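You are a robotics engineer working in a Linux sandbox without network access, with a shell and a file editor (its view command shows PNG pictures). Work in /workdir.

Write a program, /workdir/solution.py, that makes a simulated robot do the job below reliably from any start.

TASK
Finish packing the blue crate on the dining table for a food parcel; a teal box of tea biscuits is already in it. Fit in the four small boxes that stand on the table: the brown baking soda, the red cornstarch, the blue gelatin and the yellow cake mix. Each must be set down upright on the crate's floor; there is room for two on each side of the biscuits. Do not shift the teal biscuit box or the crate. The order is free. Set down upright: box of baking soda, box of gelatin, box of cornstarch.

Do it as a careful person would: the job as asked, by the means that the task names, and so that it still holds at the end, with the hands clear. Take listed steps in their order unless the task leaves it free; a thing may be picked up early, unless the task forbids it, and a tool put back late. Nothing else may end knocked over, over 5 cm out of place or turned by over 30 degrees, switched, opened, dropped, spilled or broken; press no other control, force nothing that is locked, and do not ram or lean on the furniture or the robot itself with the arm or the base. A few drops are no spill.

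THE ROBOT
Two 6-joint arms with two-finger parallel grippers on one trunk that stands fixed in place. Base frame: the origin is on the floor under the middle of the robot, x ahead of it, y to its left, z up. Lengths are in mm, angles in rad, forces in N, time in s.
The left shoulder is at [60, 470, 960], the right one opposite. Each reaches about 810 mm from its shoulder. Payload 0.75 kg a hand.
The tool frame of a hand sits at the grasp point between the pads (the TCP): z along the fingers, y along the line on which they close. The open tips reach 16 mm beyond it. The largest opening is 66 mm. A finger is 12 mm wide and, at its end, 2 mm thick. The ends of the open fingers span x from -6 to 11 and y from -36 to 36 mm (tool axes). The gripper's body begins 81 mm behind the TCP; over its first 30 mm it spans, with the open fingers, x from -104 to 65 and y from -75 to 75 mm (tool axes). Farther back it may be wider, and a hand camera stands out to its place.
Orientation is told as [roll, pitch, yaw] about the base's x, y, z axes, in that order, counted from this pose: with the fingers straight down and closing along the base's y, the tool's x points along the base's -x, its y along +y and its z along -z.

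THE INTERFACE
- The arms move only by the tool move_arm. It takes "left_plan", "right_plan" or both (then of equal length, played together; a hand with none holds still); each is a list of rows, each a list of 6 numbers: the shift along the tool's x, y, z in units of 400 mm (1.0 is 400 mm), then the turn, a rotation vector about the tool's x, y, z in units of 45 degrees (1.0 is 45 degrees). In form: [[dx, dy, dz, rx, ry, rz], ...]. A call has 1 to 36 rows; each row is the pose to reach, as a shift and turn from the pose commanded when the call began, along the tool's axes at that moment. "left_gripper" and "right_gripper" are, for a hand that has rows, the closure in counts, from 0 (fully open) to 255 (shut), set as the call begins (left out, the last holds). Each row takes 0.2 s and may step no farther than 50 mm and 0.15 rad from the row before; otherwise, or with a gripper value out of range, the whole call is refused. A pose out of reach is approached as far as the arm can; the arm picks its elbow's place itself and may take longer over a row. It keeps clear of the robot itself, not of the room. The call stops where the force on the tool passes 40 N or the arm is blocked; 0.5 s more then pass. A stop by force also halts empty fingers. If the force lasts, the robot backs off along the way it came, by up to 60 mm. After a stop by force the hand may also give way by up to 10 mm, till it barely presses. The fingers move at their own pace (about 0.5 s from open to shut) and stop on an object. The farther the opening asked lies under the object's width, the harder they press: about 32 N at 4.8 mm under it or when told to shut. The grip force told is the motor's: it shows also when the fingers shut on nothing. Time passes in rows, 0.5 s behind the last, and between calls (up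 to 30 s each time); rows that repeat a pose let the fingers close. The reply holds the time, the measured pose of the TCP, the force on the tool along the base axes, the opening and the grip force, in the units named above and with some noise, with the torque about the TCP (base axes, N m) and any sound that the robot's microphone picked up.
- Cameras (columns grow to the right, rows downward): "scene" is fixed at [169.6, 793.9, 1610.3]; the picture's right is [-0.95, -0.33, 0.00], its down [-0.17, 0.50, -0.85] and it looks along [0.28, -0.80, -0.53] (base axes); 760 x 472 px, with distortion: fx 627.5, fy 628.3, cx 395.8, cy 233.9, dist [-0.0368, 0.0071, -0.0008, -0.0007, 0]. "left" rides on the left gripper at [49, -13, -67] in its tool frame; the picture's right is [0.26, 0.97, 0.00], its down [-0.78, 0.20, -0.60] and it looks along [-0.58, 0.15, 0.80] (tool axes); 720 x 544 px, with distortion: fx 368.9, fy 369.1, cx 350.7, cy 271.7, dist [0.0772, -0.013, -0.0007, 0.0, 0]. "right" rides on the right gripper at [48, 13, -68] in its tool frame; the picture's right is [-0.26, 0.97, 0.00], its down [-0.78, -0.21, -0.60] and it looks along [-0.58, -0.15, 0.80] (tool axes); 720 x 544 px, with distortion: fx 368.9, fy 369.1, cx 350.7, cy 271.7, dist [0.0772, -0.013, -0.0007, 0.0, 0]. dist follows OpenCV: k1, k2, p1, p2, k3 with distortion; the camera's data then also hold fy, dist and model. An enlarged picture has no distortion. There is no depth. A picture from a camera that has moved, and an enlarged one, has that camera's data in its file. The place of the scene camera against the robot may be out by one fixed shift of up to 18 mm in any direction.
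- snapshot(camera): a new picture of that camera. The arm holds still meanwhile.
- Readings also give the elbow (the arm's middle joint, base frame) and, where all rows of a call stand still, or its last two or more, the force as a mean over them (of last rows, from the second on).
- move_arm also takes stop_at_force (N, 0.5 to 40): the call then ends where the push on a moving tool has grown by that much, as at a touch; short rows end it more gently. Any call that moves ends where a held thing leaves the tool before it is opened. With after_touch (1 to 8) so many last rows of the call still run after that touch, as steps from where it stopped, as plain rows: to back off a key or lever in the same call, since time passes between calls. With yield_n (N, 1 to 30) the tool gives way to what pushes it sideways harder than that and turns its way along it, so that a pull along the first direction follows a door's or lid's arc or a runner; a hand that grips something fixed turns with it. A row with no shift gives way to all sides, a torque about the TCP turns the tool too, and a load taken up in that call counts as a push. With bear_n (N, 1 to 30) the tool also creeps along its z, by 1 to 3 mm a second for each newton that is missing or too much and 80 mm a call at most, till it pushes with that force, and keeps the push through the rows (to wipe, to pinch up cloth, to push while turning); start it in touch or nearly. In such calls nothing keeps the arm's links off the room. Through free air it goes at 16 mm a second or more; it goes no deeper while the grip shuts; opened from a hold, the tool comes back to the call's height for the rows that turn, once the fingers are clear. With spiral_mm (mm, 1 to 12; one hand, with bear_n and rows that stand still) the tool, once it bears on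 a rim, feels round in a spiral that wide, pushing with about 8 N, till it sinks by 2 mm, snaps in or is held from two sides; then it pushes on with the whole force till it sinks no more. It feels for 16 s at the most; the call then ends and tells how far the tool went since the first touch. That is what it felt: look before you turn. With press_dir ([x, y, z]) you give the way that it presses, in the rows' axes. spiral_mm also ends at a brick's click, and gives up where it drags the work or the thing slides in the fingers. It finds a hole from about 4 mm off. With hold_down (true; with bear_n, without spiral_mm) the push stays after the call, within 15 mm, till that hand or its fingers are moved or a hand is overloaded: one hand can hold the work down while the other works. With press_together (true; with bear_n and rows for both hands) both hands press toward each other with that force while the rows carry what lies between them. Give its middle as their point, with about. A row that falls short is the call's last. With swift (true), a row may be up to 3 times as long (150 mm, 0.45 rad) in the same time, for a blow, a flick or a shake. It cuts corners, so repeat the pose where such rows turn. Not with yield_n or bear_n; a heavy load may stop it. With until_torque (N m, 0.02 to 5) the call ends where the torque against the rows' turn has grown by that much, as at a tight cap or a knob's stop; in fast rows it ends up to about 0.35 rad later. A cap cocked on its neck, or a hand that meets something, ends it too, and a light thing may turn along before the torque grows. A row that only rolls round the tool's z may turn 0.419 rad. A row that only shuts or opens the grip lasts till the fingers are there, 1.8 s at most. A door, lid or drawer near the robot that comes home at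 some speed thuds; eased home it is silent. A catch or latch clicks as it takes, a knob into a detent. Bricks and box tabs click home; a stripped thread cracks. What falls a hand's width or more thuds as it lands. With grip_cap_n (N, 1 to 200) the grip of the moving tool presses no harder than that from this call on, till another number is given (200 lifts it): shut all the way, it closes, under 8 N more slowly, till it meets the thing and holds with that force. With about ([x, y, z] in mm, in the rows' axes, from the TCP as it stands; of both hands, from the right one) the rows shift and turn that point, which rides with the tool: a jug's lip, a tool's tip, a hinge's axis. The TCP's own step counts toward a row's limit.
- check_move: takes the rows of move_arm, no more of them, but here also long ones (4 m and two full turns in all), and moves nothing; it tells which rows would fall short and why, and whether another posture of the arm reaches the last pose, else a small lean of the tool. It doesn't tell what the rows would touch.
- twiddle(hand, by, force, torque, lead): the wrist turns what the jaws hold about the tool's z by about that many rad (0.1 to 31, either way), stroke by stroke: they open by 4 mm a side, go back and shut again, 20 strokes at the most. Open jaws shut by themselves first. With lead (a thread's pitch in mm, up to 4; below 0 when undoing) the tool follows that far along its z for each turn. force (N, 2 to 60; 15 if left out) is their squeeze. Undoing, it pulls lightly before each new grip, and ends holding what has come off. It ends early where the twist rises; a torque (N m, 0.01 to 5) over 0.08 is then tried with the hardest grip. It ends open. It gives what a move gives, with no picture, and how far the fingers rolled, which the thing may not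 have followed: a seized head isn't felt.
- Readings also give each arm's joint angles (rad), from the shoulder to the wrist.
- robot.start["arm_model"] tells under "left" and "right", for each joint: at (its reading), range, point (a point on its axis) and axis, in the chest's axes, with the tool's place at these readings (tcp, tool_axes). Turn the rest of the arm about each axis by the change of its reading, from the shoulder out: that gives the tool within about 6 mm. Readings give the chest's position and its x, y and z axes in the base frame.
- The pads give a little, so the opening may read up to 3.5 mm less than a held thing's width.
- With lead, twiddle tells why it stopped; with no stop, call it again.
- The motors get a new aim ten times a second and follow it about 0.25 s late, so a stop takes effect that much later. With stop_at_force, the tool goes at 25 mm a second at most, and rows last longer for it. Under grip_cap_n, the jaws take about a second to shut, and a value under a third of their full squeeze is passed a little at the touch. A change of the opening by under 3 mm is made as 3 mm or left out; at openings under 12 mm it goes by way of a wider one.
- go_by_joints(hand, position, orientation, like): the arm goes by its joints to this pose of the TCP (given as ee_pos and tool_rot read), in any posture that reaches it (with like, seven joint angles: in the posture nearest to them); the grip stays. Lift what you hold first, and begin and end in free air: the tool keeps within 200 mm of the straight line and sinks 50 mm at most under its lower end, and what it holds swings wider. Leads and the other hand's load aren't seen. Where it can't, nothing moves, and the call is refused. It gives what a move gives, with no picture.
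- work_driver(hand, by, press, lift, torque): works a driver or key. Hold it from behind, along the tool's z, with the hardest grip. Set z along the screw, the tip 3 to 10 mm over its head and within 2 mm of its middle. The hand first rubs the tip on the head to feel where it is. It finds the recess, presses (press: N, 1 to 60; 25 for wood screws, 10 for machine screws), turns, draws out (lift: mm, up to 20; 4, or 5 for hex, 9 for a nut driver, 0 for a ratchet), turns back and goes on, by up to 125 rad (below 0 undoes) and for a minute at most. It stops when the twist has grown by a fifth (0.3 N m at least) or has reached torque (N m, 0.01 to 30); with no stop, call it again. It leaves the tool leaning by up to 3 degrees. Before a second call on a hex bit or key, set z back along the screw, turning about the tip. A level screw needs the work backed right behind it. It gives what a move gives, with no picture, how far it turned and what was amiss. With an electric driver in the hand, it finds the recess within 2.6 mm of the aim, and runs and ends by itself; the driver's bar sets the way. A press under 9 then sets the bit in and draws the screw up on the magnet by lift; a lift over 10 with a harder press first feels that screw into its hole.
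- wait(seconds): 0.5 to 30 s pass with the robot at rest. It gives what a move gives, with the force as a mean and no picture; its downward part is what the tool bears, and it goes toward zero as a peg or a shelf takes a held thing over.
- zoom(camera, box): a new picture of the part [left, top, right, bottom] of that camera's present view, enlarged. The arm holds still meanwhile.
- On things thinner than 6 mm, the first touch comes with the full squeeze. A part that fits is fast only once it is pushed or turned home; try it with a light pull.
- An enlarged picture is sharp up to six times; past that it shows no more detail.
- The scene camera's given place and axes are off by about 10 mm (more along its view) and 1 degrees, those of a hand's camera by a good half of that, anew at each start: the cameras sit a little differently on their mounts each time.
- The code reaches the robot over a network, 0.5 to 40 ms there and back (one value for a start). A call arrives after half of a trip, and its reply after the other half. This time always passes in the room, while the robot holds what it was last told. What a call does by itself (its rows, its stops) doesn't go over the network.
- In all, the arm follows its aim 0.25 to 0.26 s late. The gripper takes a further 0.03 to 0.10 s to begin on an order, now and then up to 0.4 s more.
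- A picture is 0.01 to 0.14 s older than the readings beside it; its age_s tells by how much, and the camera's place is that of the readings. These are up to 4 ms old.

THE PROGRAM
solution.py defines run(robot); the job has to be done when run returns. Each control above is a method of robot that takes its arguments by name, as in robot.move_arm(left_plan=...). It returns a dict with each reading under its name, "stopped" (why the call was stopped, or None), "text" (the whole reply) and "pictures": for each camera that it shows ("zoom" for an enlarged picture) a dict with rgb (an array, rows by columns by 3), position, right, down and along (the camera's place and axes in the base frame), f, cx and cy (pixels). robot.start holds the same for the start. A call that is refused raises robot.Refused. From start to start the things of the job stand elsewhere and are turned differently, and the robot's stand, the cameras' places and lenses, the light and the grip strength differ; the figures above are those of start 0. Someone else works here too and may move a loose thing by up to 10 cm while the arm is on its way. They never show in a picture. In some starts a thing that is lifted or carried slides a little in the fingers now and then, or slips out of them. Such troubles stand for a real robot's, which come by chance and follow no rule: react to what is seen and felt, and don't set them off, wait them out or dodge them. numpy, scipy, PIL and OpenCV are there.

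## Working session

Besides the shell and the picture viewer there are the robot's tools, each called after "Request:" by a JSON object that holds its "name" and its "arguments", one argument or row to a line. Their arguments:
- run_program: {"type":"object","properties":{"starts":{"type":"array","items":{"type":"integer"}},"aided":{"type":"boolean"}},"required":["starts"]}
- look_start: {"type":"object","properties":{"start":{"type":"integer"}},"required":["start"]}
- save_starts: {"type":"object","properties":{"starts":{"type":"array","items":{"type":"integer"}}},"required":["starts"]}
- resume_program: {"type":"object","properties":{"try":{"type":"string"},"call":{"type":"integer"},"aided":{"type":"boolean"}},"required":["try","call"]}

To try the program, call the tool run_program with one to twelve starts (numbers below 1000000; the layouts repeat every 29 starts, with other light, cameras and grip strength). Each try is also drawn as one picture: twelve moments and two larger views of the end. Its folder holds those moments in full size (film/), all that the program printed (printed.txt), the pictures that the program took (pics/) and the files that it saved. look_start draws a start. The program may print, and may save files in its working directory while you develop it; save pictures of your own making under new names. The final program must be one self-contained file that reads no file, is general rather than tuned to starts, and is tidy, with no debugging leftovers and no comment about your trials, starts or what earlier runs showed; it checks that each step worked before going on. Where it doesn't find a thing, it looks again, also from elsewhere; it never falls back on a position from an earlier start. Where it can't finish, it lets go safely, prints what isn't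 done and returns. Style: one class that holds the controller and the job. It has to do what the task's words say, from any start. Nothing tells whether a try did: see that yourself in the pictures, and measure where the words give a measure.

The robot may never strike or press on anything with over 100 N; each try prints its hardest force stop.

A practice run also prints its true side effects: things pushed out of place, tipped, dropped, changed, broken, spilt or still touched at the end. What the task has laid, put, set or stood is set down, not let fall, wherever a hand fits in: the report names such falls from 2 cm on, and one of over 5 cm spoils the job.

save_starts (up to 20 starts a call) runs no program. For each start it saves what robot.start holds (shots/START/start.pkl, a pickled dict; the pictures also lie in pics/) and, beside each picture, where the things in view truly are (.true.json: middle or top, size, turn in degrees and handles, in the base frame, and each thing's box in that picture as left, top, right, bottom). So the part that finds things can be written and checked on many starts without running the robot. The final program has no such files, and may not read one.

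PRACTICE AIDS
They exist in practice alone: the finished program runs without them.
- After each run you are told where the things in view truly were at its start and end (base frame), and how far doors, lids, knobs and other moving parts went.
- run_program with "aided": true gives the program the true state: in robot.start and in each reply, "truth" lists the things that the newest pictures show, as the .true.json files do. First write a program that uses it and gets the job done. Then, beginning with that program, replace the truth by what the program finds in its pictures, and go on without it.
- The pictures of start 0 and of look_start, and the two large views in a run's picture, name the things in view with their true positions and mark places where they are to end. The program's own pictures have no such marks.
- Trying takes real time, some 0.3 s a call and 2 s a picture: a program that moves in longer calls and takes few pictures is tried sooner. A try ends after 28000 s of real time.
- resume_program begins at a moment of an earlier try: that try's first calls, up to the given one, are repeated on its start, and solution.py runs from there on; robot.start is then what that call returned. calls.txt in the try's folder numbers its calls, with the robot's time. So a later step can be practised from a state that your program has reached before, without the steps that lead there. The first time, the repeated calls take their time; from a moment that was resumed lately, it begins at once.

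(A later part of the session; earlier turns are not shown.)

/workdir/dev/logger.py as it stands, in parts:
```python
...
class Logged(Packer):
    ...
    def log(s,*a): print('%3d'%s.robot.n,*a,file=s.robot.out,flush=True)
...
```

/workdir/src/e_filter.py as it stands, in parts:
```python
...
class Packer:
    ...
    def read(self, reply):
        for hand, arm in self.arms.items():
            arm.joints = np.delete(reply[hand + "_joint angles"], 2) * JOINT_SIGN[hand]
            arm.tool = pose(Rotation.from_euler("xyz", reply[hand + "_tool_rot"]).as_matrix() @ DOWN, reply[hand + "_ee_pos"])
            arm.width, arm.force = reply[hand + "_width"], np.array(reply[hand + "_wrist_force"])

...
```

Request:
{"name": "run_program", "arguments": {
  "starts": [0,1,2,4,5,6,7,8,9,10,11,12],
  "aided": true
}}

```text
start 0: the program ran to its end; ended at 523 s after 372 calls; force stops 44, the hardest at 40 N; side effects: none; picture: runs/009_start0/film.png
truly, at the start (base frame, mm): box of baking soda middle [757.0, -353.0, 825.0], turned -129.0 degrees; recycling crate middle [580.0, -100.0, 805.0], turned 0.0 degrees; box of gelatin middle [650.0, 120.0, 825.0], turned 0.0 degrees; box of cornstarch middle [447.0, -270.0, 825.0], turned -174.0 degrees; box of cake mix middle [493.0, 76.0, 825.0], turned -87.0 degrees; box of tea biscuits middle [580.0, -100.0, 794.0], turned 90.0 degrees
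truly, at the end (base frame, mm): box of baking soda middle [656.0, -57.0, 829.0], turned 179.0 degrees; recycling crate middle [580.0, -100.0, 805.0], turned 0.0 degrees; box of gelatin middle [506.0, -39.0, 829.0], turned -1.0 degrees; box of cornstarch middle [507.0, -143.0, 829.0], turned 179.0 degrees; box of cake mix middle [655.0, -146.0, 829.0], turned 180.0 degrees
truly, parts that move: near table leaf slides from 0 (shut) to 300 (open) mm: 0 at the start, 0 to 0 on the way, 0 at the end; far table leaf slides from 0 (shut) to 300 (open) mm: 0 at the start, 0 to 0 on the way, 0 at the end
Setback: the right arm was stopped in row 4 (right hand): the force on the tool passed its limit at 40 N (the readings are from after the stop); the commanded pose is now the measured one.
Setback: the right arm was stopped in row 4 (right hand): the force on the tool passed its limit at 40 N (the readings are from after the stop); the commanded pose is now the measured one.
Setback: the right arm was stopped in row 4 (right hand): the force on the tool passed its limit at 40 N (the readings are from after the stop); the commanded pose is now the measured one.
Setback: the right arm was stopped in row 4 (right hand): the force on the tool passed its limit at 40 N (the readings are from after the stop); the commanded pose is now the measured one.
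Setback: the right arm was stopped in row 5 (right hand): the force on the tool passed its limit at 40 N (the readings are from after the stop); the commanded pose is now the measured one.
Setback: the right arm was stopped in row 7 (right hand): the force on the tool passed its limit at 40 N (the readings are from after the stop); the commanded pose is now the measured one.
Setback: the right arm was stopped in row 4 (right hand): the force on the tool passed its limit at 40 N (the readings are from after the stop); the commanded pose is now the measured one.
Setback: the right arm was stopped in row 9 (right hand): the force on the tool passed its limit at 40 N (the readings are from after the stop); the commanded pose is now the measured one.
Setback: the right arm was stopped in row 6 (right hand): the force on the tool passed its limit at 40 N (the readings are from after the stop); the commanded pose is now the measured one.
Setback: the right arm was stopped in row 3 (right hand): the force on the tool passed its limit at 40 N (the readings are from after the stop); the commanded pose is now the measured one.
Setback: the right hand doesn't get to its place.
All four boxes stand upright in the crate.

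start 1: the program ran to its end; ended at 623 s after 415 calls; force stops 33, the hardest at 40 N; side effects: none; picture: runs/009_start1/film.png
truly, at the start (base frame, mm): box of baking soda middle [660.0, -422.0, 825.0], turned -172.0 degrees; recycling crate middle [580.0, -100.0, 805.0], turned 0.0 degrees; box of gelatin middle [593.0, 213.0, 825.0], turned -174.0 degrees; box of cornstarch middle [472.0, -318.0, 825.0], turned -90.0 degrees; box of cake mix middle [483.0, 165.0, 825.0], turned -167.0 degrees; box of tea biscuits middle [580.0, -100.0, 794.0], turned 90.0 degrees
truly, at the end (base frame, mm): box of baking soda middle [654.0, -155.0, 829.0], turned 180.0 degrees; recycling crate middle [580.0, -100.0, 805.0], turned 0.0 degrees; box of gelatin middle [507.0, -41.0, 829.0], turned -180.0 degrees; box of cornstarch middle [655.0, -54.0, 829.0], turned -175.0 degrees; box of cake mix middle [506.0, -140.0, 829.0], turned 0.0 degrees
truly, parts that move: near table leaf slides from 0 (shut) to 300 (open) mm: 0 at the start, 0 to 0 on the way, 0 at the end; far table leaf slides from 0 (shut) to 300 (open) mm: 0 at the start, 0 to 0 on the way, 0 at the end
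Setback: the right arm was stopped in row 14 (right hand): the force on the tool passed its limit at 40 N (the readings are from after the stop); the commanded pose is now the measured one.
Setback: the right arm was stopped in row 6 (right hand): the force on the tool passed its limit at 40 N (the readings are from after the stop); the commanded pose is now the measured one.
Setback: the right arm was stopped in row 18 (right hand): the force on the tool passed its limit at 40 N (the readings are from after the stop); the commanded pose is now the measured one.
Setback: the right arm was stopped in row 4 (right hand): the force on the tool passed its limit at 40 N (the readings are from after the stop); the commanded pose is now the measured one.
Setback: the right arm was stopped in row 4 (right hand): the force on the tool passed its limit at 40 N (the readings are from after the stop); the commanded pose is now the measured one.
Setback: the right arm was stopped in row 11 (right hand): the force on the tool passed its limit at 40 N (the readings are from after the stop); the commanded pose is now the measured one.
Setback: the right arm was stopped in row 3 (right hand): the force on the tool passed its limit at 40 N (the readings are from after the stop); the commanded pose is now the measured one.
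Setback: the cake mix isn't seen in the fingers.
Setback: the cake mix slid in the fingers.
All four boxes stand upright in the crate.

start 2: the program ran to its end; ended at 267 s after 175 calls; force stops 0; side effects: none; picture: runs/009_start2/film.png
truly, at the start (base frame, mm): box of baking soda middle [452.0, -390.0, 825.0], turned 90.0 degrees; recycling crate middle [480.0, -150.0, 805.0], turned 0.0 degrees; box of gelatin middle [534.0, 96.0, 825.0], turned 164.0 degrees; box of cornstarch middle [349.0, -413.0, 825.0], turned 14.0 degrees; box of cake mix middle [400.0, 70.0, 825.0], turned 0.0 degrees; box of tea biscuits middle [480.0, -150.0, 794.0], turned 90.0 degrees
truly, at the end (base frame, mm): box of baking soda middle [554.0, -195.0, 829.0], turned -1.0 degrees; recycling crate middle [480.0, -150.0, 805.0], turned 0.0 degrees; box of gelatin middle [404.0, -93.0, 829.0], turned -179.0 degrees; box of cornstarch middle [407.0, -196.0, 829.0], turned 0.0 degrees; box of cake mix middle [554.0, -105.0, 829.0], turned -1.0 degrees; box of tea biscuits middle [480.0, -150.0, 794.0], turned 90.0 degrees
truly, parts that move: near table leaf slides from 0 (shut) to 300 (open) mm: 0 at the start, 0 to 0 on the way, 0 at the end
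All four boxes stand upright in the crate.

start 4: the program ran to its end; ended at 278 s after 172 calls; force stops 0; side effects: none; picture: runs/009_start4/film.png
truly, at the start (base frame, mm): box of baking soda middle [720.0, -262.0, 825.0], turned 6.0 degrees; recycling crate middle [530.0, 0.0, 805.0], turned 0.0 degrees; box of gelatin middle [619.0, 215.0, 825.0], turned -82.0 degrees; box of cornstarch middle [424.0, -268.0, 825.0], turned 179.0 degrees; box of cake mix middle [476.0, 176.0, 825.0], turned 13.0 degrees; box of tea biscuits middle [530.0, 0.0, 794.0], turned 90.0 degrees
truly, at the end (base frame, mm): box of baking soda middle [605.0, -44.0, 829.0], turned 0.0 degrees; recycling crate middle [530.0, 0.0, 805.0], turned 0.0 degrees; box of gelatin middle [603.0, 58.0, 829.0], turned 0.0 degrees; box of cornstarch middle [456.0, -44.0, 829.0], turned -180.0 degrees; box of cake mix middle [457.0, 46.0, 829.0], turned 0.0 degrees
All four boxes stand upright in the crate.

start 5: the program ran to its end; ended at 376 s after 270 calls; force stops 0; side effects: none; picture: runs/009_start5/film.png
truly, at the start (base frame, mm): box of baking soda middle [582.0, -362.0, 825.0], turned -18.0 degrees; recycling crate middle [530.0, -150.0, 805.0], turned 0.0 degrees; box of gelatin middle [600.0, 70.0, 825.0], turned 0.0 degrees; box of cornstarch middle [458.0, -343.0, 825.0], turned 50.0 degrees; box of cake mix middle [429.0, 112.0, 825.0], turned 0.0 degrees; box of tea biscuits middle [530.0, -150.0, 794.0], turned 90.0 degrees
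truly, at the end (base frame, mm): box of baking soda middle [456.0, -105.0, 829.0], turned 0.0 degrees; recycling crate middle [530.0, -150.0, 805.0], turned 0.0 degrees; box of gelatin middle [604.0, -196.0, 829.0], turned -180.0 degrees; box of cornstarch middle [457.0, -193.0, 829.0], turned 0.0 degrees; box of cake mix middle [604.0, -92.0, 829.0], turned 0.0 degrees; box of tea biscuits middle [530.0, -150.0, 794.0], turned 90.0 degrees
truly, parts that move: near table leaf slides from 0 (shut) to 300 (open) mm: 0 at the start, 0 to 0 on the way, 0 at the end
Setback: the right arm was stopped in row 8 (right hand): the held thing left the tool; the commanded pose is now the measured one.
Setback: the right arm was stopped in row 11 (right hand): the held thing left the tool; the commanded pose is now the measured one.
Setback: the right arm was stopped in row 6 (right hand): the held thing left the tool; the commanded pose is now the measured one.
All four boxes stand upright in the crate.

start 6: the program ran to its end; ended at 294 s after 210 calls; force stops 0; side effects: none; picture: runs/009_start6/film.png
truly, at the start (base frame, mm): box of baking soda middle [600.0, -370.0, 825.0], turned 0.0 degrees; recycling crate middle [530.0, -150.0, 805.0], turned 0.0 degrees; box of gelatin middle [654.0, 154.0, 825.0], turned 128.0 degrees; box of cornstarch middle [485.0, -361.0, 825.0], turned -78.0 degrees; box of cake mix middle [402.0, 56.0, 825.0], turned -178.0 degrees; box of tea biscuits middle [530.0, -150.0, 794.0], turned 90.0 degrees
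truly, at the end (base frame, mm): box of baking soda middle [455.0, -104.0, 829.0], turned 0.0 degrees; recycling crate middle [530.0, -150.0, 805.0], turned 0.0 degrees; box of gelatin middle [602.0, -192.0, 829.0], turned 0.0 degrees; box of cornstarch middle [455.0, -196.0, 829.0], turned 180.0 degrees; box of cake mix middle [604.0, -105.0, 829.0], turned -180.0 degrees; box of tea biscuits middle [530.0, -150.0, 794.0], turned 90.0 degrees
truly, parts that move: near table leaf slides from 0 (shut) to 300 (open) mm: 0 at the start, 0 to 0 on the way, 0 at the end
All four boxes stand upright in the crate.

start 7: the program ran to its end; ended at 406 s after 281 calls; force stops 3, the hardest at 40 N; side effects: none; picture: runs/009_start7/film.png
truly, at the start (base frame, mm): box of baking soda middle [674.0, -316.0, 825.0], turned -85.0 degrees; recycling crate middle [530.0, -150.0, 805.0], turned 0.0 degrees; box of gelatin middle [581.0, 32.0, 825.0], turned 99.0 degrees; box of cornstarch middle [442.0, -350.0, 825.0], turned 0.0 degrees; box of cake mix middle [416.0, 78.0, 825.0], turned -40.0 degrees; box of tea biscuits middle [530.0, -150.0, 794.0], turned 90.0 degrees
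truly, at the end (base frame, mm): box of baking soda middle [455.0, -197.0, 829.0], turned 179.0 degrees; recycling crate middle [530.0, -150.0, 805.0], turned 0.0 degrees; box of gelatin middle [603.0, -198.0, 829.0], turned 0.0 degrees; box of cornstarch middle [456.0, -107.0, 829.0], turned 0.0 degrees; box of cake mix middle [604.0, -106.0, 829.0], turned 179.0 degrees; box of tea biscuits middle [528.0, -150.0, 794.0], turned 88.0 degrees
Setback: the baking soda slid in the fingers.
Setback: the baking soda slid in the fingers.
All four boxes stand upright in the crate.

start 8: the program ran to its end; ended at 1177 s after 640 calls; force stops 63, the hardest at 40 N; side effects: none; picture: runs/009_start8/film.png
truly, at the start (base frame, mm): box of baking soda middle [579.0, -375.0, 825.0], turned 129.0 degrees; recycling crate middle [530.0, -100.0, 805.0], turned 0.0 degrees; box of gelatin middle [600.0, 120.0, 825.0], turned 0.0 degrees; box of cornstarch middle [406.0, -386.0, 825.0], turned 93.0 degrees; box of cake mix middle [459.0, 169.0, 825.0], turned 84.0 degrees; box of tea biscuits middle [530.0, -100.0, 794.0], turned 90.0 degrees
truly, at the end (base frame, mm): box of baking soda middle [606.0, -145.0, 829.0], turned -180.0 degrees; recycling crate middle [530.0, -100.0, 805.0], turned 0.0 degrees; box of gelatin middle [600.0, 120.0, 825.0], turned 0.0 degrees; box of cornstarch middle [456.0, -145.0, 829.0], turned 0.0 degrees; box of cake mix middle [606.0, -57.0, 829.0], turned 0.0 degrees; box of tea biscuits middle [530.0, -100.0, 794.0], turned 90.0 degrees
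 at 40 N (the readings are from after the stop); the commanded pose is now the measured one.
Setback: the right arm was stopped in row 12 (right hand): the force on the tool passed its limit at 40 N (the readings are from after the stop); the commanded pose is now the measured one.
Setback: the right arm was stopped in row 4 (right hand): the force on the tool passed its limit at 40 N (the readings are from after the stop); the commanded pose is now the measured one.
Setback: the right arm was stopped in row 15 (right hand): the force on the tool passed its limit at 40 N (the readings are from after the stop); the commanded pose is now the measured one.
Setback: the right arm was stopped in row 4 (right hand): the force on the tool passed its limit at 40 N (the readings are from after the stop); the commanded pose is now the measured one.
Setback: the right arm was stopped in row 4 (right hand): the force on the tool passed its limit at 40 N (the readings are from after the stop); the commanded pose is now the measured one.
Setback: the right arm was stopped in row 10 (right hand): the force on the tool passed its limit at 40 N (the readings are from after the stop); the commanded pose is now the measured one.
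Setback: the right arm was stopped in row 4 (right hand): the force on the tool passed its limit at 40 N (the readings are from after the stop); the commanded pose is now the measured one.
Setback: the right arm was stopped in row 12 (right hand): the force on the tool passed its limit at 40 N (the readings are from after the stop); the commanded pose is now the measured one.
Setback: the right arm was stopped in row 7 (right hand): the force on the tool passed its limit at 40 N (the readings are from after the stop); the commanded pose is now the measured one.
Setback: the right arm was stopped in row 4 (right hand): the force on the tool passed its limit at 40 N (the readings are from after the stop); the commanded pose is now the measured one.
Setback: the right arm was stopped in row 5 (right hand): the force on the tool passed its limit at 40 N (the readings are from after the stop); the commanded pose is now the measured one.
Setback: the left hand doesn't get to its place.
Setback: the left hand doesn't get to its place.
Setback: the left hand doesn't get to its place.
Setback: the left hand doesn't get to its place.
Setback: the left hand doesn't get to its place.
Setback: the left hand doesn't get to its place.
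Not done: gelatin not packed.

start 9: the program ran to its end; ended at 401 s after 281 calls; force stops 0; side effects: box broken; picture: runs/009_start9/film.png
truly, at the start (base frame, mm): box of baking soda middle [681.0, -362.0, 825.0], turned -161.0 degrees; recycling crate middle [530.0, -150.0, 805.0], turned 0.0 degrees; box of gelatin middle [600.0, 70.0, 825.0], turned 0.0 degrees; box of cornstarch middle [424.0, -381.0, 825.0], turned -2.0 degrees; box of cake mix middle [427.0, 113.0, 825.0], turned 133.0 degrees; box of tea biscuits middle [530.0, -150.0, 794.0], turned 90.0 degrees
truly, at the end (base frame, mm): box of baking soda middle [457.0, -107.0, 829.0], turned 180.0 degrees; recycling crate middle [530.0, -150.0, 805.0], turned 0.0 degrees; box of gelatin middle [603.0, -193.0, 829.0], turned -180.0 degrees; box of cornstarch middle [456.0, -197.0, 829.0], turned 0.0 degrees; box of cake mix middle [602.0, -106.0, 829.0], turned 0.0 degrees; box of tea biscuits middle [530.0, -150.0, 794.0], turned 90.0 degrees
truly, parts that move: near table leaf slides from 0 (shut) to 300 (open) mm: 0 at the start, 0 to 0 on the way, 0 at the end
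Setback: the cake mix slid in the fingers.
Setback: the left arm was stopped in row 6 (left hand): the held thing left the tool; the commanded pose is now the measured one.
All four boxes stand upright in the crate.

start 10: the program ran to its end; ended at 631 s after 397 calls; force stops 37, the hardest at 40 N; side effects: box tipped; box was dropped, not set down; picture: runs/009_start10/film.png
truly, at the start (base frame, mm): box of baking soda middle [650.0, -270.0, 825.0], turned 0.0 degrees; recycling crate middle [580.0, -50.0, 805.0], turned 0.0 degrees; box of gelatin middle [686.0, 168.0, 825.0], turned -53.0 degrees; box of cornstarch middle [500.0, -270.0, 825.0], turned 0.0 degrees; box of cake mix middle [561.0, 262.0, 825.0], turned 143.0 degrees
truly, at the end (base frame, mm): box of baking soda middle [508.0, -94.0, 829.0], turned 0.0 degrees; recycling crate middle [580.0, -50.0, 805.0], turned 0.0 degrees; box of gelatin middle [507.0, -8.0, 829.0], turned 0.0 degrees; box of cornstarch middle [656.0, -19.0, 829.0], turned 5.0 degrees; box of cake mix middle [512.0, 151.0, 797.0], turned -31.0 degrees
truly, parts that move: near table leaf slides from 0 (shut) to 300 (open) mm: 0 at the start, 0 to 0 on the way, 0 at the end; far table leaf slides from 0 (shut) to 300 (open) mm: 0 at the start, 0 to 0 on the way, 0 at the end
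Setback: the right arm was stopped in row 3 (right hand): the force on the tool passed its limit at 40 N (the readings are from after the stop); the commanded pose is now the measured one.
Setback: the right arm was stopped in row 6 (right hand): the force on the tool passed its limit at 40 N (the readings are from after the stop); the commanded pose is now the measured one.
Setback: the right arm was stopped in row 3 (right hand): the force on the tool passed its limit at 40 N (the readings are from after the stop); the commanded pose is now the measured one.
Setback: the right arm was stopped in row 6 (right hand): the force on the tool passed its limit at 40 N (the readings are from after the stop); the commanded pose is now the measured one.
Setback: the right arm was stopped in row 5 (right hand): the force on the tool passed its limit at 40 N (the readings are from after the stop); the commanded pose is now the measured one.
Setback: the right arm was stopped in row 3 (right hand): the force on the tool passed its limit at 40 N (the readings are from after the stop); the commanded pose is now the measured one.
Setback: the right arm was stopped in row 9 (right hand): the force on the tool passed its limit at 40 N (the readings are from after the stop); the commanded pose is now the measured one.
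Setback: the right arm was stopped in row 4 (right hand): the force on the tool passed its limit at 40 N (the readings are from after the stop); the commanded pose is now the measured one.
Setback: the right arm was stopped in row 5 (right hand): the force on the tool passed its limit at 40 N (the readings are from after the stop); the commanded pose is now the measured one.
Not done: cake mix not packed.

start 11: the program ran to its end; ended at 917 s after 501 calls; force stops 4, the hardest at 40 N; side effects: none; picture: runs/009_start11/film.png
truly, at the start (base frame, mm): box of baking soda middle [719.0, -209.0, 825.0], turned 178.0 degrees; recycling crate middle [580.0, -50.0, 805.0], turned 0.0 degrees; box of gelatin middle [637.0, 113.0, 825.0], turned -100.0 degrees; box of cornstarch middle [500.0, -270.0, 825.0], turned 0.0 degrees; box of cake mix middle [517.0, 246.0, 825.0], turned 50.0 degrees; box of tea biscuits middle [580.0, -50.0, 794.0], turned 90.0 degrees
truly, at the end (base frame, mm): box of baking soda middle [719.0, -209.0, 825.0], turned 178.0 degrees; recycling crate middle [580.0, -50.0, 805.0], turned 0.0 degrees; box of gelatin middle [637.0, 113.0, 825.0], turned -100.0 degrees; box of cornstarch middle [500.0, -270.0, 825.0], turned 0.0 degrees; box of cake mix middle [508.0, 144.0, 825.0], turned 31.0 degrees
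truly, parts that move: far table leaf slides from 0 (shut) to 300 (open) mm: 0 at the start, 0 to 0 on the way, 0 at the end; near table leaf slides from 0 (shut) to 300 (open) mm: 0 at the start, 0 to 0 on the way, 0 at the end
Setback: the right arm was stopped in row 8 (right hand): the force on the tool passed its limit at 40 N (the readings are from after the stop); the commanded pose is now the measured one.
Setback: the right hand doesn't get to its place.
Setback: the right hand doesn't get to its place.
Setback: the right hand doesn't get to its place.
Setback: the right hand doesn't get to its place.
Setback: the right hand doesn't get to its place.
Setback: the right hand doesn't get to its place.
Setback: the right hand doesn't get to its place.
Setback: the right hand doesn't get to its place.
Setback: the right hand doesn't get to its place.
Setback: the right hand doesn't get to its place.
Setback: the right hand doesn't get to its place.
Setback: the right hand doesn't get to its place.
Setback: the right hand doesn't get to its place.
Setback: the right hand doesn't get to its place.
Setback: the right hand doesn't get to its place.
Setback: the right hand doesn't get to its place.
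Setback: the right hand doesn't get to its place.
Setback: the right hand doesn't get to its place.
Setback: the right hand doesn't get to its place.
Setback: the right hand doesn't get to its place.
Setback: the right hand doesn't get to its place.
Stopped: row 1 steps farther than a row can; nothing moved.
Not done: baking soda, cornstarch, gelatin, cake mix not packed.

start 12: the program ran to its end; ended at 335 s after 229 calls; force stops 0; side effects: none; picture: runs/009_start12/film.png
truly, at the start (base frame, mm): box of baking soda middle [695.0, -345.0, 825.0], turned -161.0 degrees; recycling crate middle [530.0, -100.0, 805.0], turned 0.0 degrees; box of gelatin middle [600.0, 120.0, 825.0], turned 0.0 degrees; box of cornstarch middle [398.0, -262.0, 825.0], turned 106.0 degrees; box of cake mix middle [450.0, 120.0, 825.0], turned 0.0 degrees; box of tea biscuits middle [530.0, -100.0, 794.0], turned 90.0 degrees
truly, at the end (base frame, mm): box of baking soda middle [608.0, -49.0, 829.0], turned -177.0 degrees; recycling crate middle [530.0, -100.0, 805.0], turned 0.0 degrees; box of gelatin middle [455.0, -56.0, 829.0], turned 0.0 degrees; box of cornstarch middle [456.0, -144.0, 829.0], turned 1.0 degrees; box of cake mix middle [604.0, -144.0, 829.0], turned 180.0 degrees; box of tea biscuits middle [530.0, -100.0, 794.0], turned 90.0 degrees
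truly, parts that move: near table leaf slides from 0 (shut) to 300 (open) mm: 0 at the start, 0 to 0 on the way, 0 at the end
All four boxes stand upright in the crate.
```

```bash
cd /workdir; ls runs/009_start9 | head -20; grep -v "follow\|adopt" runs/009_start9/log.txt | cut -c1-230 | grep -n "CHOOSE\|TROUBLE\|!!\|hold\|LET GO\|fingers" | head -80
```

```text
calls.pkl
calls.txt
film
film.png
log.txt
ov000_left.jpg
ov000_right.jpg
ov000_scene.jpg
ov002_left.jpg
ov004_left.jpg
ov006_left.jpg
ov008_right.jpg
ov010_right.jpg
ov012_right.jpg
ov013_scene.jpg
ov016_scene.jpg
ov017_left.jpg
ov018_right.jpg
ov024_left.jpg
ov025_right.jpg
7: 13 CHOOSE  cake mix left lean 0 from [433.1 114.1 823.9] -47 to [415.   88.2 824. ] -90 packs False cost 13.3 2.1s
15:   !! 26 move_arm None ['heard: crack']
16: 26  fingers left 0 39.9
18: 30   hold cake mix pads [ 4.  -1.3 59.2] lean 0.1 y axis [ 0.5 57.3 -0.1]
19: 30 CHOOSE held cake mix left lean 0 from [430.9 118.6 826.2] -47 to [414.9  89.1 824.2] -90 packs False cost 11.3 1.4s
21: 35   hold cake mix pads [ 2.3 -1.2 66.2] lean 0.6 y axis [ 0.2 57.3  0.5]
25: 41   hold cake mix pads [-3.3 -1.1 71.7] lean 0.5 y axis [-0.  57.3  0.5]
26: 41 TROUBLE the cake mix slid in the fingers
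27: 44   hold cake mix pads [-0.  -1.3 68.8] lean 0.3 y axis [ 0.1 57.3  0.2]
28: 44 CHOOSE held cake mix left lean 0 from [416.2  89.  837.5] -90 to [414.7  89.4 824.2] -90 packs False cost 11.3 1.3s
30: 49   hold cake mix pads [ 1.1 -1.6 69.4] lean 0.4 y axis [-1.1 57.3  0.3]
36: 57   hold cake mix pads [ 0.7 -1.7 69.3] lean 0.2 y axis [-0.8 57.3 -0.1]
43: 63 LET GO left ['at [414.9  86.5 823.1] yaw -90 tilt 0.8 ']
44: 64  fingers left 55.0 54.9
46: 66  fingers left 66.0 65.8
49: 71 CHOOSE  cake mix right lean 45 from [414.   86.5 823.7] 90 to [ 609.7 -106.1  827.6] -0 packs True cost 11.3 2.1s
56: 83  fingers right 0 39.5
58: 87   hold cake mix pads [ 2.8 -0.6 37.6] lean 44.7 y axis [-0.1 57.3 -0.1]
59: 87 CHOOSE held cake mix right lean 45 from [413.7  85.5 845.6] 90 to [ 609.3 -107.2  827.7] -0 packs True cost 9.2 1.5s
62: 93   hold cake mix pads [ 4.7 -1.4 42.7] lean 44.6 y axis [-0.1 57.3  0.1]
67:100   hold cake mix pads [ 4.4 -1.7 43.2] lean 44.3 y axis [ 0.4 57.3 -1. ]
70:102 LET GO right ['at [ 609.1 -107.1  828.5] yaw -0 tilt 0.3 ']
71:103  fingers right 55.0 55.6
73:105  fingers right 66.0 65.5
76:111 CHOOSE  baking soda right lean 30 from [ 685.9 -365.9  823.5] 18 to [ 460.8 -106.3  827.5] -0 packs True cost 8.9 0.5s
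81:121  fingers right 0 43.0
83:125   hold baking soda pads [-0.5  0.  35.9] lean 29.3 y axis [ 0.1 57.3 -0.2]
84:125 CHOOSE held baking soda right lean 29 from [ 684.9 -365.6  846. ] 18 to [ 460.4 -106.2  827.6] -0 packs True cost 7.1 0.5s
87:131   hold baking soda pads [ 0.1 -0.  38.6] lean 29.5 y axis [ 0.3 57.3 -0.2]
91:137   hold baking soda pads [ 0.2 -0.2 38.8] lean 29.6 y axis [ 0.6 57.3 -1. ]
94:139 LET GO right ['at [ 461.5 -106.   828.1] yaw -0 tilt 0.4 ']
95:140  fingers right 55.0 55.3
97:142  fingers right 66.0 66.1
99:147 CHOOSE  gelatin left lean 55 from [606.5  70.1 823.7] -0 to [413.8  39.9 823.7] -90 packs False cost 6.8 0.4s
105:159  fingers left 0 43.8
107:163   hold gelatin pads [ 2.   0.2 75.1] lean 55.8 y axis [-0.2 57.3 -0.6]
108:163 CHOOSE held gelatin left lean 56 from [608.9  72.4 824.5] -0 to [413.9  39.6 824.5] -90 packs False cost 4.7 0.4s
110:   !! 167 move_arm stopped in row 6 (left hand): the held thing left the tool; the commanded pose is now the measured one []
111:167 TROUBLE the left arm was stopped in row 6 (left hand): the held thing left the tool; the commanded pose is now the measured one
113:167 LET GO left ['at [465.8  76.5 854.1] yaw -54 tilt 0.5 ']
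114:168  fingers left 55.0 54.6
115:169  fingers left 66.0 65.8
118:174 CHOOSE  gelatin left lean 15 from [475.3  81.4 824.5] -49 to [413.8  39.8 824.5] -90 packs False cost 6.6 0.4s
125:186  fingers left 0 43.8
127:190   hold gelatin pads [ 0.1 -0.1 40. ] lean 14.9 y axis [-0.3 57.3 -0.4]
128:190 CHOOSE held gelatin left lean 15 from [473.8  82.6 842.7] -49 to [413.8  40.  824.5] -90 packs False cost 4.6 0.3s
130:195   hold gelatin pads [ 0.6 -0.1 40. ] lean 14.9 y axis [-0.4 57.3 -0.4]
132:199   hold gelatin pads [ 0.5 -0.1 40.1] lean 14.9 y axis [-0.4 57.3 -0.4]
135:201 LET GO left ['at [413.   40.3 824. ] yaw -90 tilt 0.1 ']
136:202  fingers left 55.0 54.9
138:204  fingers left 66.0 65.8
142:210 CHOOSE  gelatin right lean 30 from [412.4  40.2 824.6] 90 to [ 608.  -197.5  828.7] -0 packs True cost 4.6 0.5s
147:220  fingers right 0 43.8
149:224   hold gelatin pads [-0.1  0.1 37.2] lean 29.8 y axis [ 0.  57.3  0. ]
150:224 CHOOSE held gelatin right lean 30 from [414.1  38.  843. ] 90 to [ 608.1 -197.4  828.7] -0 packs True cost 2.6 0.4s
153:230   hold gelatin pads [-0.3 -0.1 39.8] lean 30.0 y axis [ 0.2 57.3 -0.2]
157:236   hold gelatin pads [-0.3 -0.1 40.6] lean 30.1 y axis [ 0.2 57.3  0. ]
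159:237 LET GO right ['at [ 608.5 -197.6  827. ] yaw -0 tilt 0.1 ']
160:238  fingers right 55.0 54.9
162:240  fingers right 66.0 65.8
164:244 CHOOSE  cornstarch right lean 0 from [ 426.4 -382.1  824.6] -3 to [ 459.5 -196.2  828.6] -0 packs True cost 2.2 0.2s
171:256  fingers right 0 44.1
173:260   hold cornstarch pads [ 1.1  0.1 39.5] lean 0.6 y axis [-0.8 57.3 -0.5]
174:260 CHOOSE held cornstarch right lean 1 from [ 426.6 -384.1  847.7] -3 to [ 459.5 -196.2  828.8] -0 packs True cost 0.2 0.2s
176:265   hold cornstarch pads [ 1.2  0.2 45. ] lean 0.7 y axis [ 0.  57.3 -0. ]
181:272   hold cornstarch pads [ 1.2  0.1 45.2] lean 0.8 y axis [ 0.  57.3 -0.5]
183:273 LET GO right ['at [ 460.2 -196.8  829.1] yaw -0 tilt 0.3 ']
184:274  fingers right 55.0 54.9
186:276  fingers right 66.0 65.8
```

View /workdir/runs/009_start9/film.png

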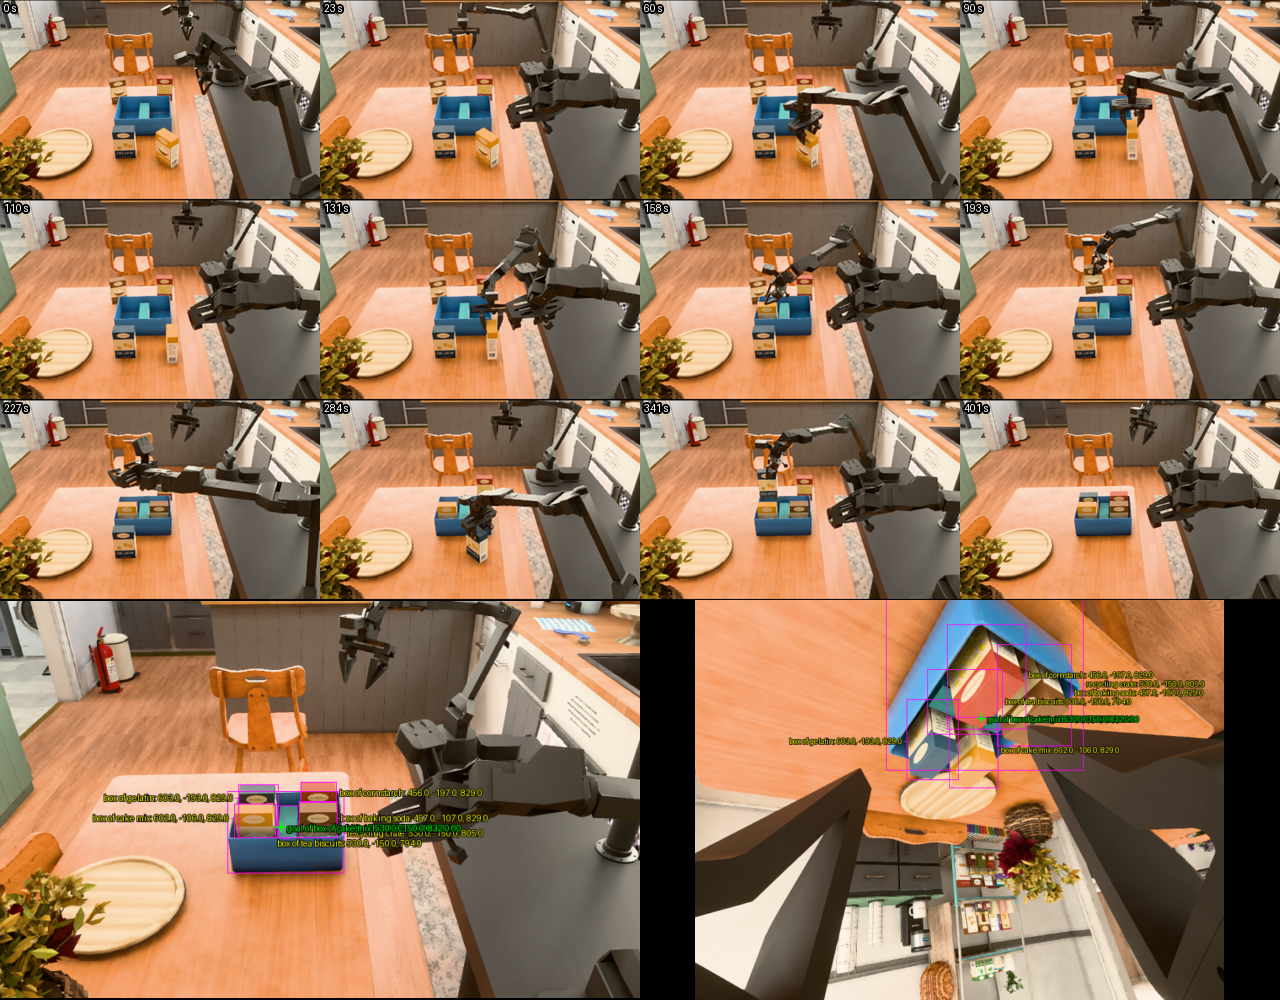

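```bash
cd /workdir; cat > dev/grips.py <<'E'
import pickle,glob,sys,re
for d in sorted(glob.glob('runs/%s_start*'%sys.argv[1])):
    C=pickle.load(open(d+'/calls.pkl','rb'))
    L=open(d+'/log.txt').read().split('\n')
    name=None; out=[]
    for l in L:
        m=re.match(r'\s*(\d+) CHOOSE  (\w+)',l)
        if m: name=m.group(2)
        m=re.match(r'\s*(\d+)  fingers (\w+) 0 ',l)
        if m:
            n=int(m.group(1)); h=m.group(2); r=C[n][2]; r2=C[n+1][2]
            out.append('%s/%s %.1f@%.1f(%.1f)%s'%(name[:4],h[0],r[h+'_width'],r[h+'_grasp_force'],r2.get(h+'_grasp_force',0),' CRACK' if 'crack' in r['text'] else ''))
    print(d[5:],*out,sep=' | ')
E
python dev/grips.py 009; python dev/grips.py 007; grep -h "heard" runs/009*/log.txt | cut -c1-60 | sort | uniq -c | head -20; grep -l heard runs/009*/log.txt
```

```text
009_start0 | baki/r 43.4@17.6(18.4) | cake/r 41.0@17.4(16.9) | cake/r 40.7@17.7(17.3) | cake/r 40.4@17.7(17.2) | cake/r 40.3@18.3(17.7) | baki/r 43.4@18.0(18.1) | baki/r 43.4@17.7(18.1) | corn/r 43.9@18.8(17.9) | gela/l 44.2@18.0(18.3)
009_start1 | baki/r 43.3@19.3(18.9) | cake/l 41.8@18.0(17.8) | cake/r 41.4@18.4(18.1) | cake/r 41.1@18.6(18.1) | cake/r 41.1@18.6(18.5) | cake/r 41.1@18.0(18.5) | corn/r 44.0@19.0(18.9) | cake/r 41.1@18.5(18.1) | cake/r 41.1@18.6(18.2) | cake/r 41.1@18.5(18.0) | cake/r 41.1@19.2(18.6) | gela/l 44.0@18.0(18.3)
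009_start10 | corn/r 44.0@18.4(18.1) | cake/l 42.5@16.0(15.9) | cake/r 42.2@15.7(16.7) | cake/r 41.8@16.3(17.1) | cake/r 41.8@17.1(16.9) | gela/l 44.0@17.6(17.1) | baki/r 43.3@17.8(17.5)
009_start11 | cake/l 42.7@16.9(17.7) | cake/r 41.9@18.1(18.0)
009_start12 | baki/r 43.5@19.4(19.0) | cake/l 43.2@18.6(18.7) | cake/r 43.2@18.5(18.6) | gela/l 44.2@17.8(17.9) | corn/r 44.2@16.9(17.5)
009_start2 | cake/r 43.2@19.2(19.1) | corn/r 44.2@18.2(18.0) | baki/r 43.5@19.0(19.4) | gela/l 44.2@17.5(18.3)
009_start4 | gela/l 44.0@17.4(18.1) | baki/r 43.6@18.6(18.3) | corn/r 44.0@17.2(17.2) | cake/l 43.2@18.8(18.2)
009_start5 | cake/r 44.4@21.4(21.2) | baki/r 43.5@22.0(22.2) | gela/l 44.1@22.0(21.8) | baki/r 43.5@21.7(21.9) | baki/r 43.5@21.7(22.1) | gela/r 44.1@22.2(22.4) | baki/r 43.5@21.7(21.8) | corn/r 44.1@22.6(22.2)
009_start6 | cake/r 41.6@17.2(16.8) | gela/l 44.2@17.4(17.7) | baki/r 43.3@18.1(18.0) | gela/r 43.9@17.6(17.1) | corn/r 43.9@18.0(17.6)
009_start7 | baki/r 45.4@17.4(15.1) | cake/l 43.2@17.0(17.0) | cake/r 43.2@16.9(17.2) | corn/r 44.2@17.2(18.0) | gela/l 44.2@17.2(17.3) | gela/r 44.2@17.9(17.2)
009_start8 | baki/r 43.5@19.3(19.2) | cake/r 42.9@18.1(17.9) | cake/r 42.9@18.9(18.6) | cake/r 42.9@18.9(18.8) | cake/r 43.2@18.3(19.0) | cake/r 42.9@19.1(18.6) | cake/r 42.9@18.6(19.0) | cake/r 42.9@19.2(18.8) | cake/r 42.9@18.6(18.5) | cake/r 42.9@18.3(18.5) | cake/r 42.9@18.5(18.4) | cake/r 42.9@18.3(18.8) | cake/r 42.9@18.9(18.2) | cake/r 42.9@19.1(18.8) | cake/r 42.9@18.8(18.3) | cake/r 42.9@18.2(19.0) | cake/r 42.9@19.3(19.3) | corn/r 44.0@19.0(19.0)
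009_start9 | cake/l 39.9@17.6(17.6) CRACK | cake/r 39.5@18.2(17.7) | baki/r 43.0@19.4(19.9) | gela/l 43.8@17.8(18.3) | gela/l 43.8@18.0(16.9) | gela/r 43.8@19.1(19.0) | corn/r 44.1@17.7(16.7)
007_start3 | cake/r 42.7@16.0(15.7) | cake/r 42.2@15.8(16.2) | corn/r 44.2@16.4(16.0) | corn/r 44.2@16.3(16.3) | baki/r 43.4@17.2(17.0) | gela/l 44.2@16.2(16.3)
      1    !! 26 move_arm None ['heard: crack']
runs/009_start9/log.txt
```

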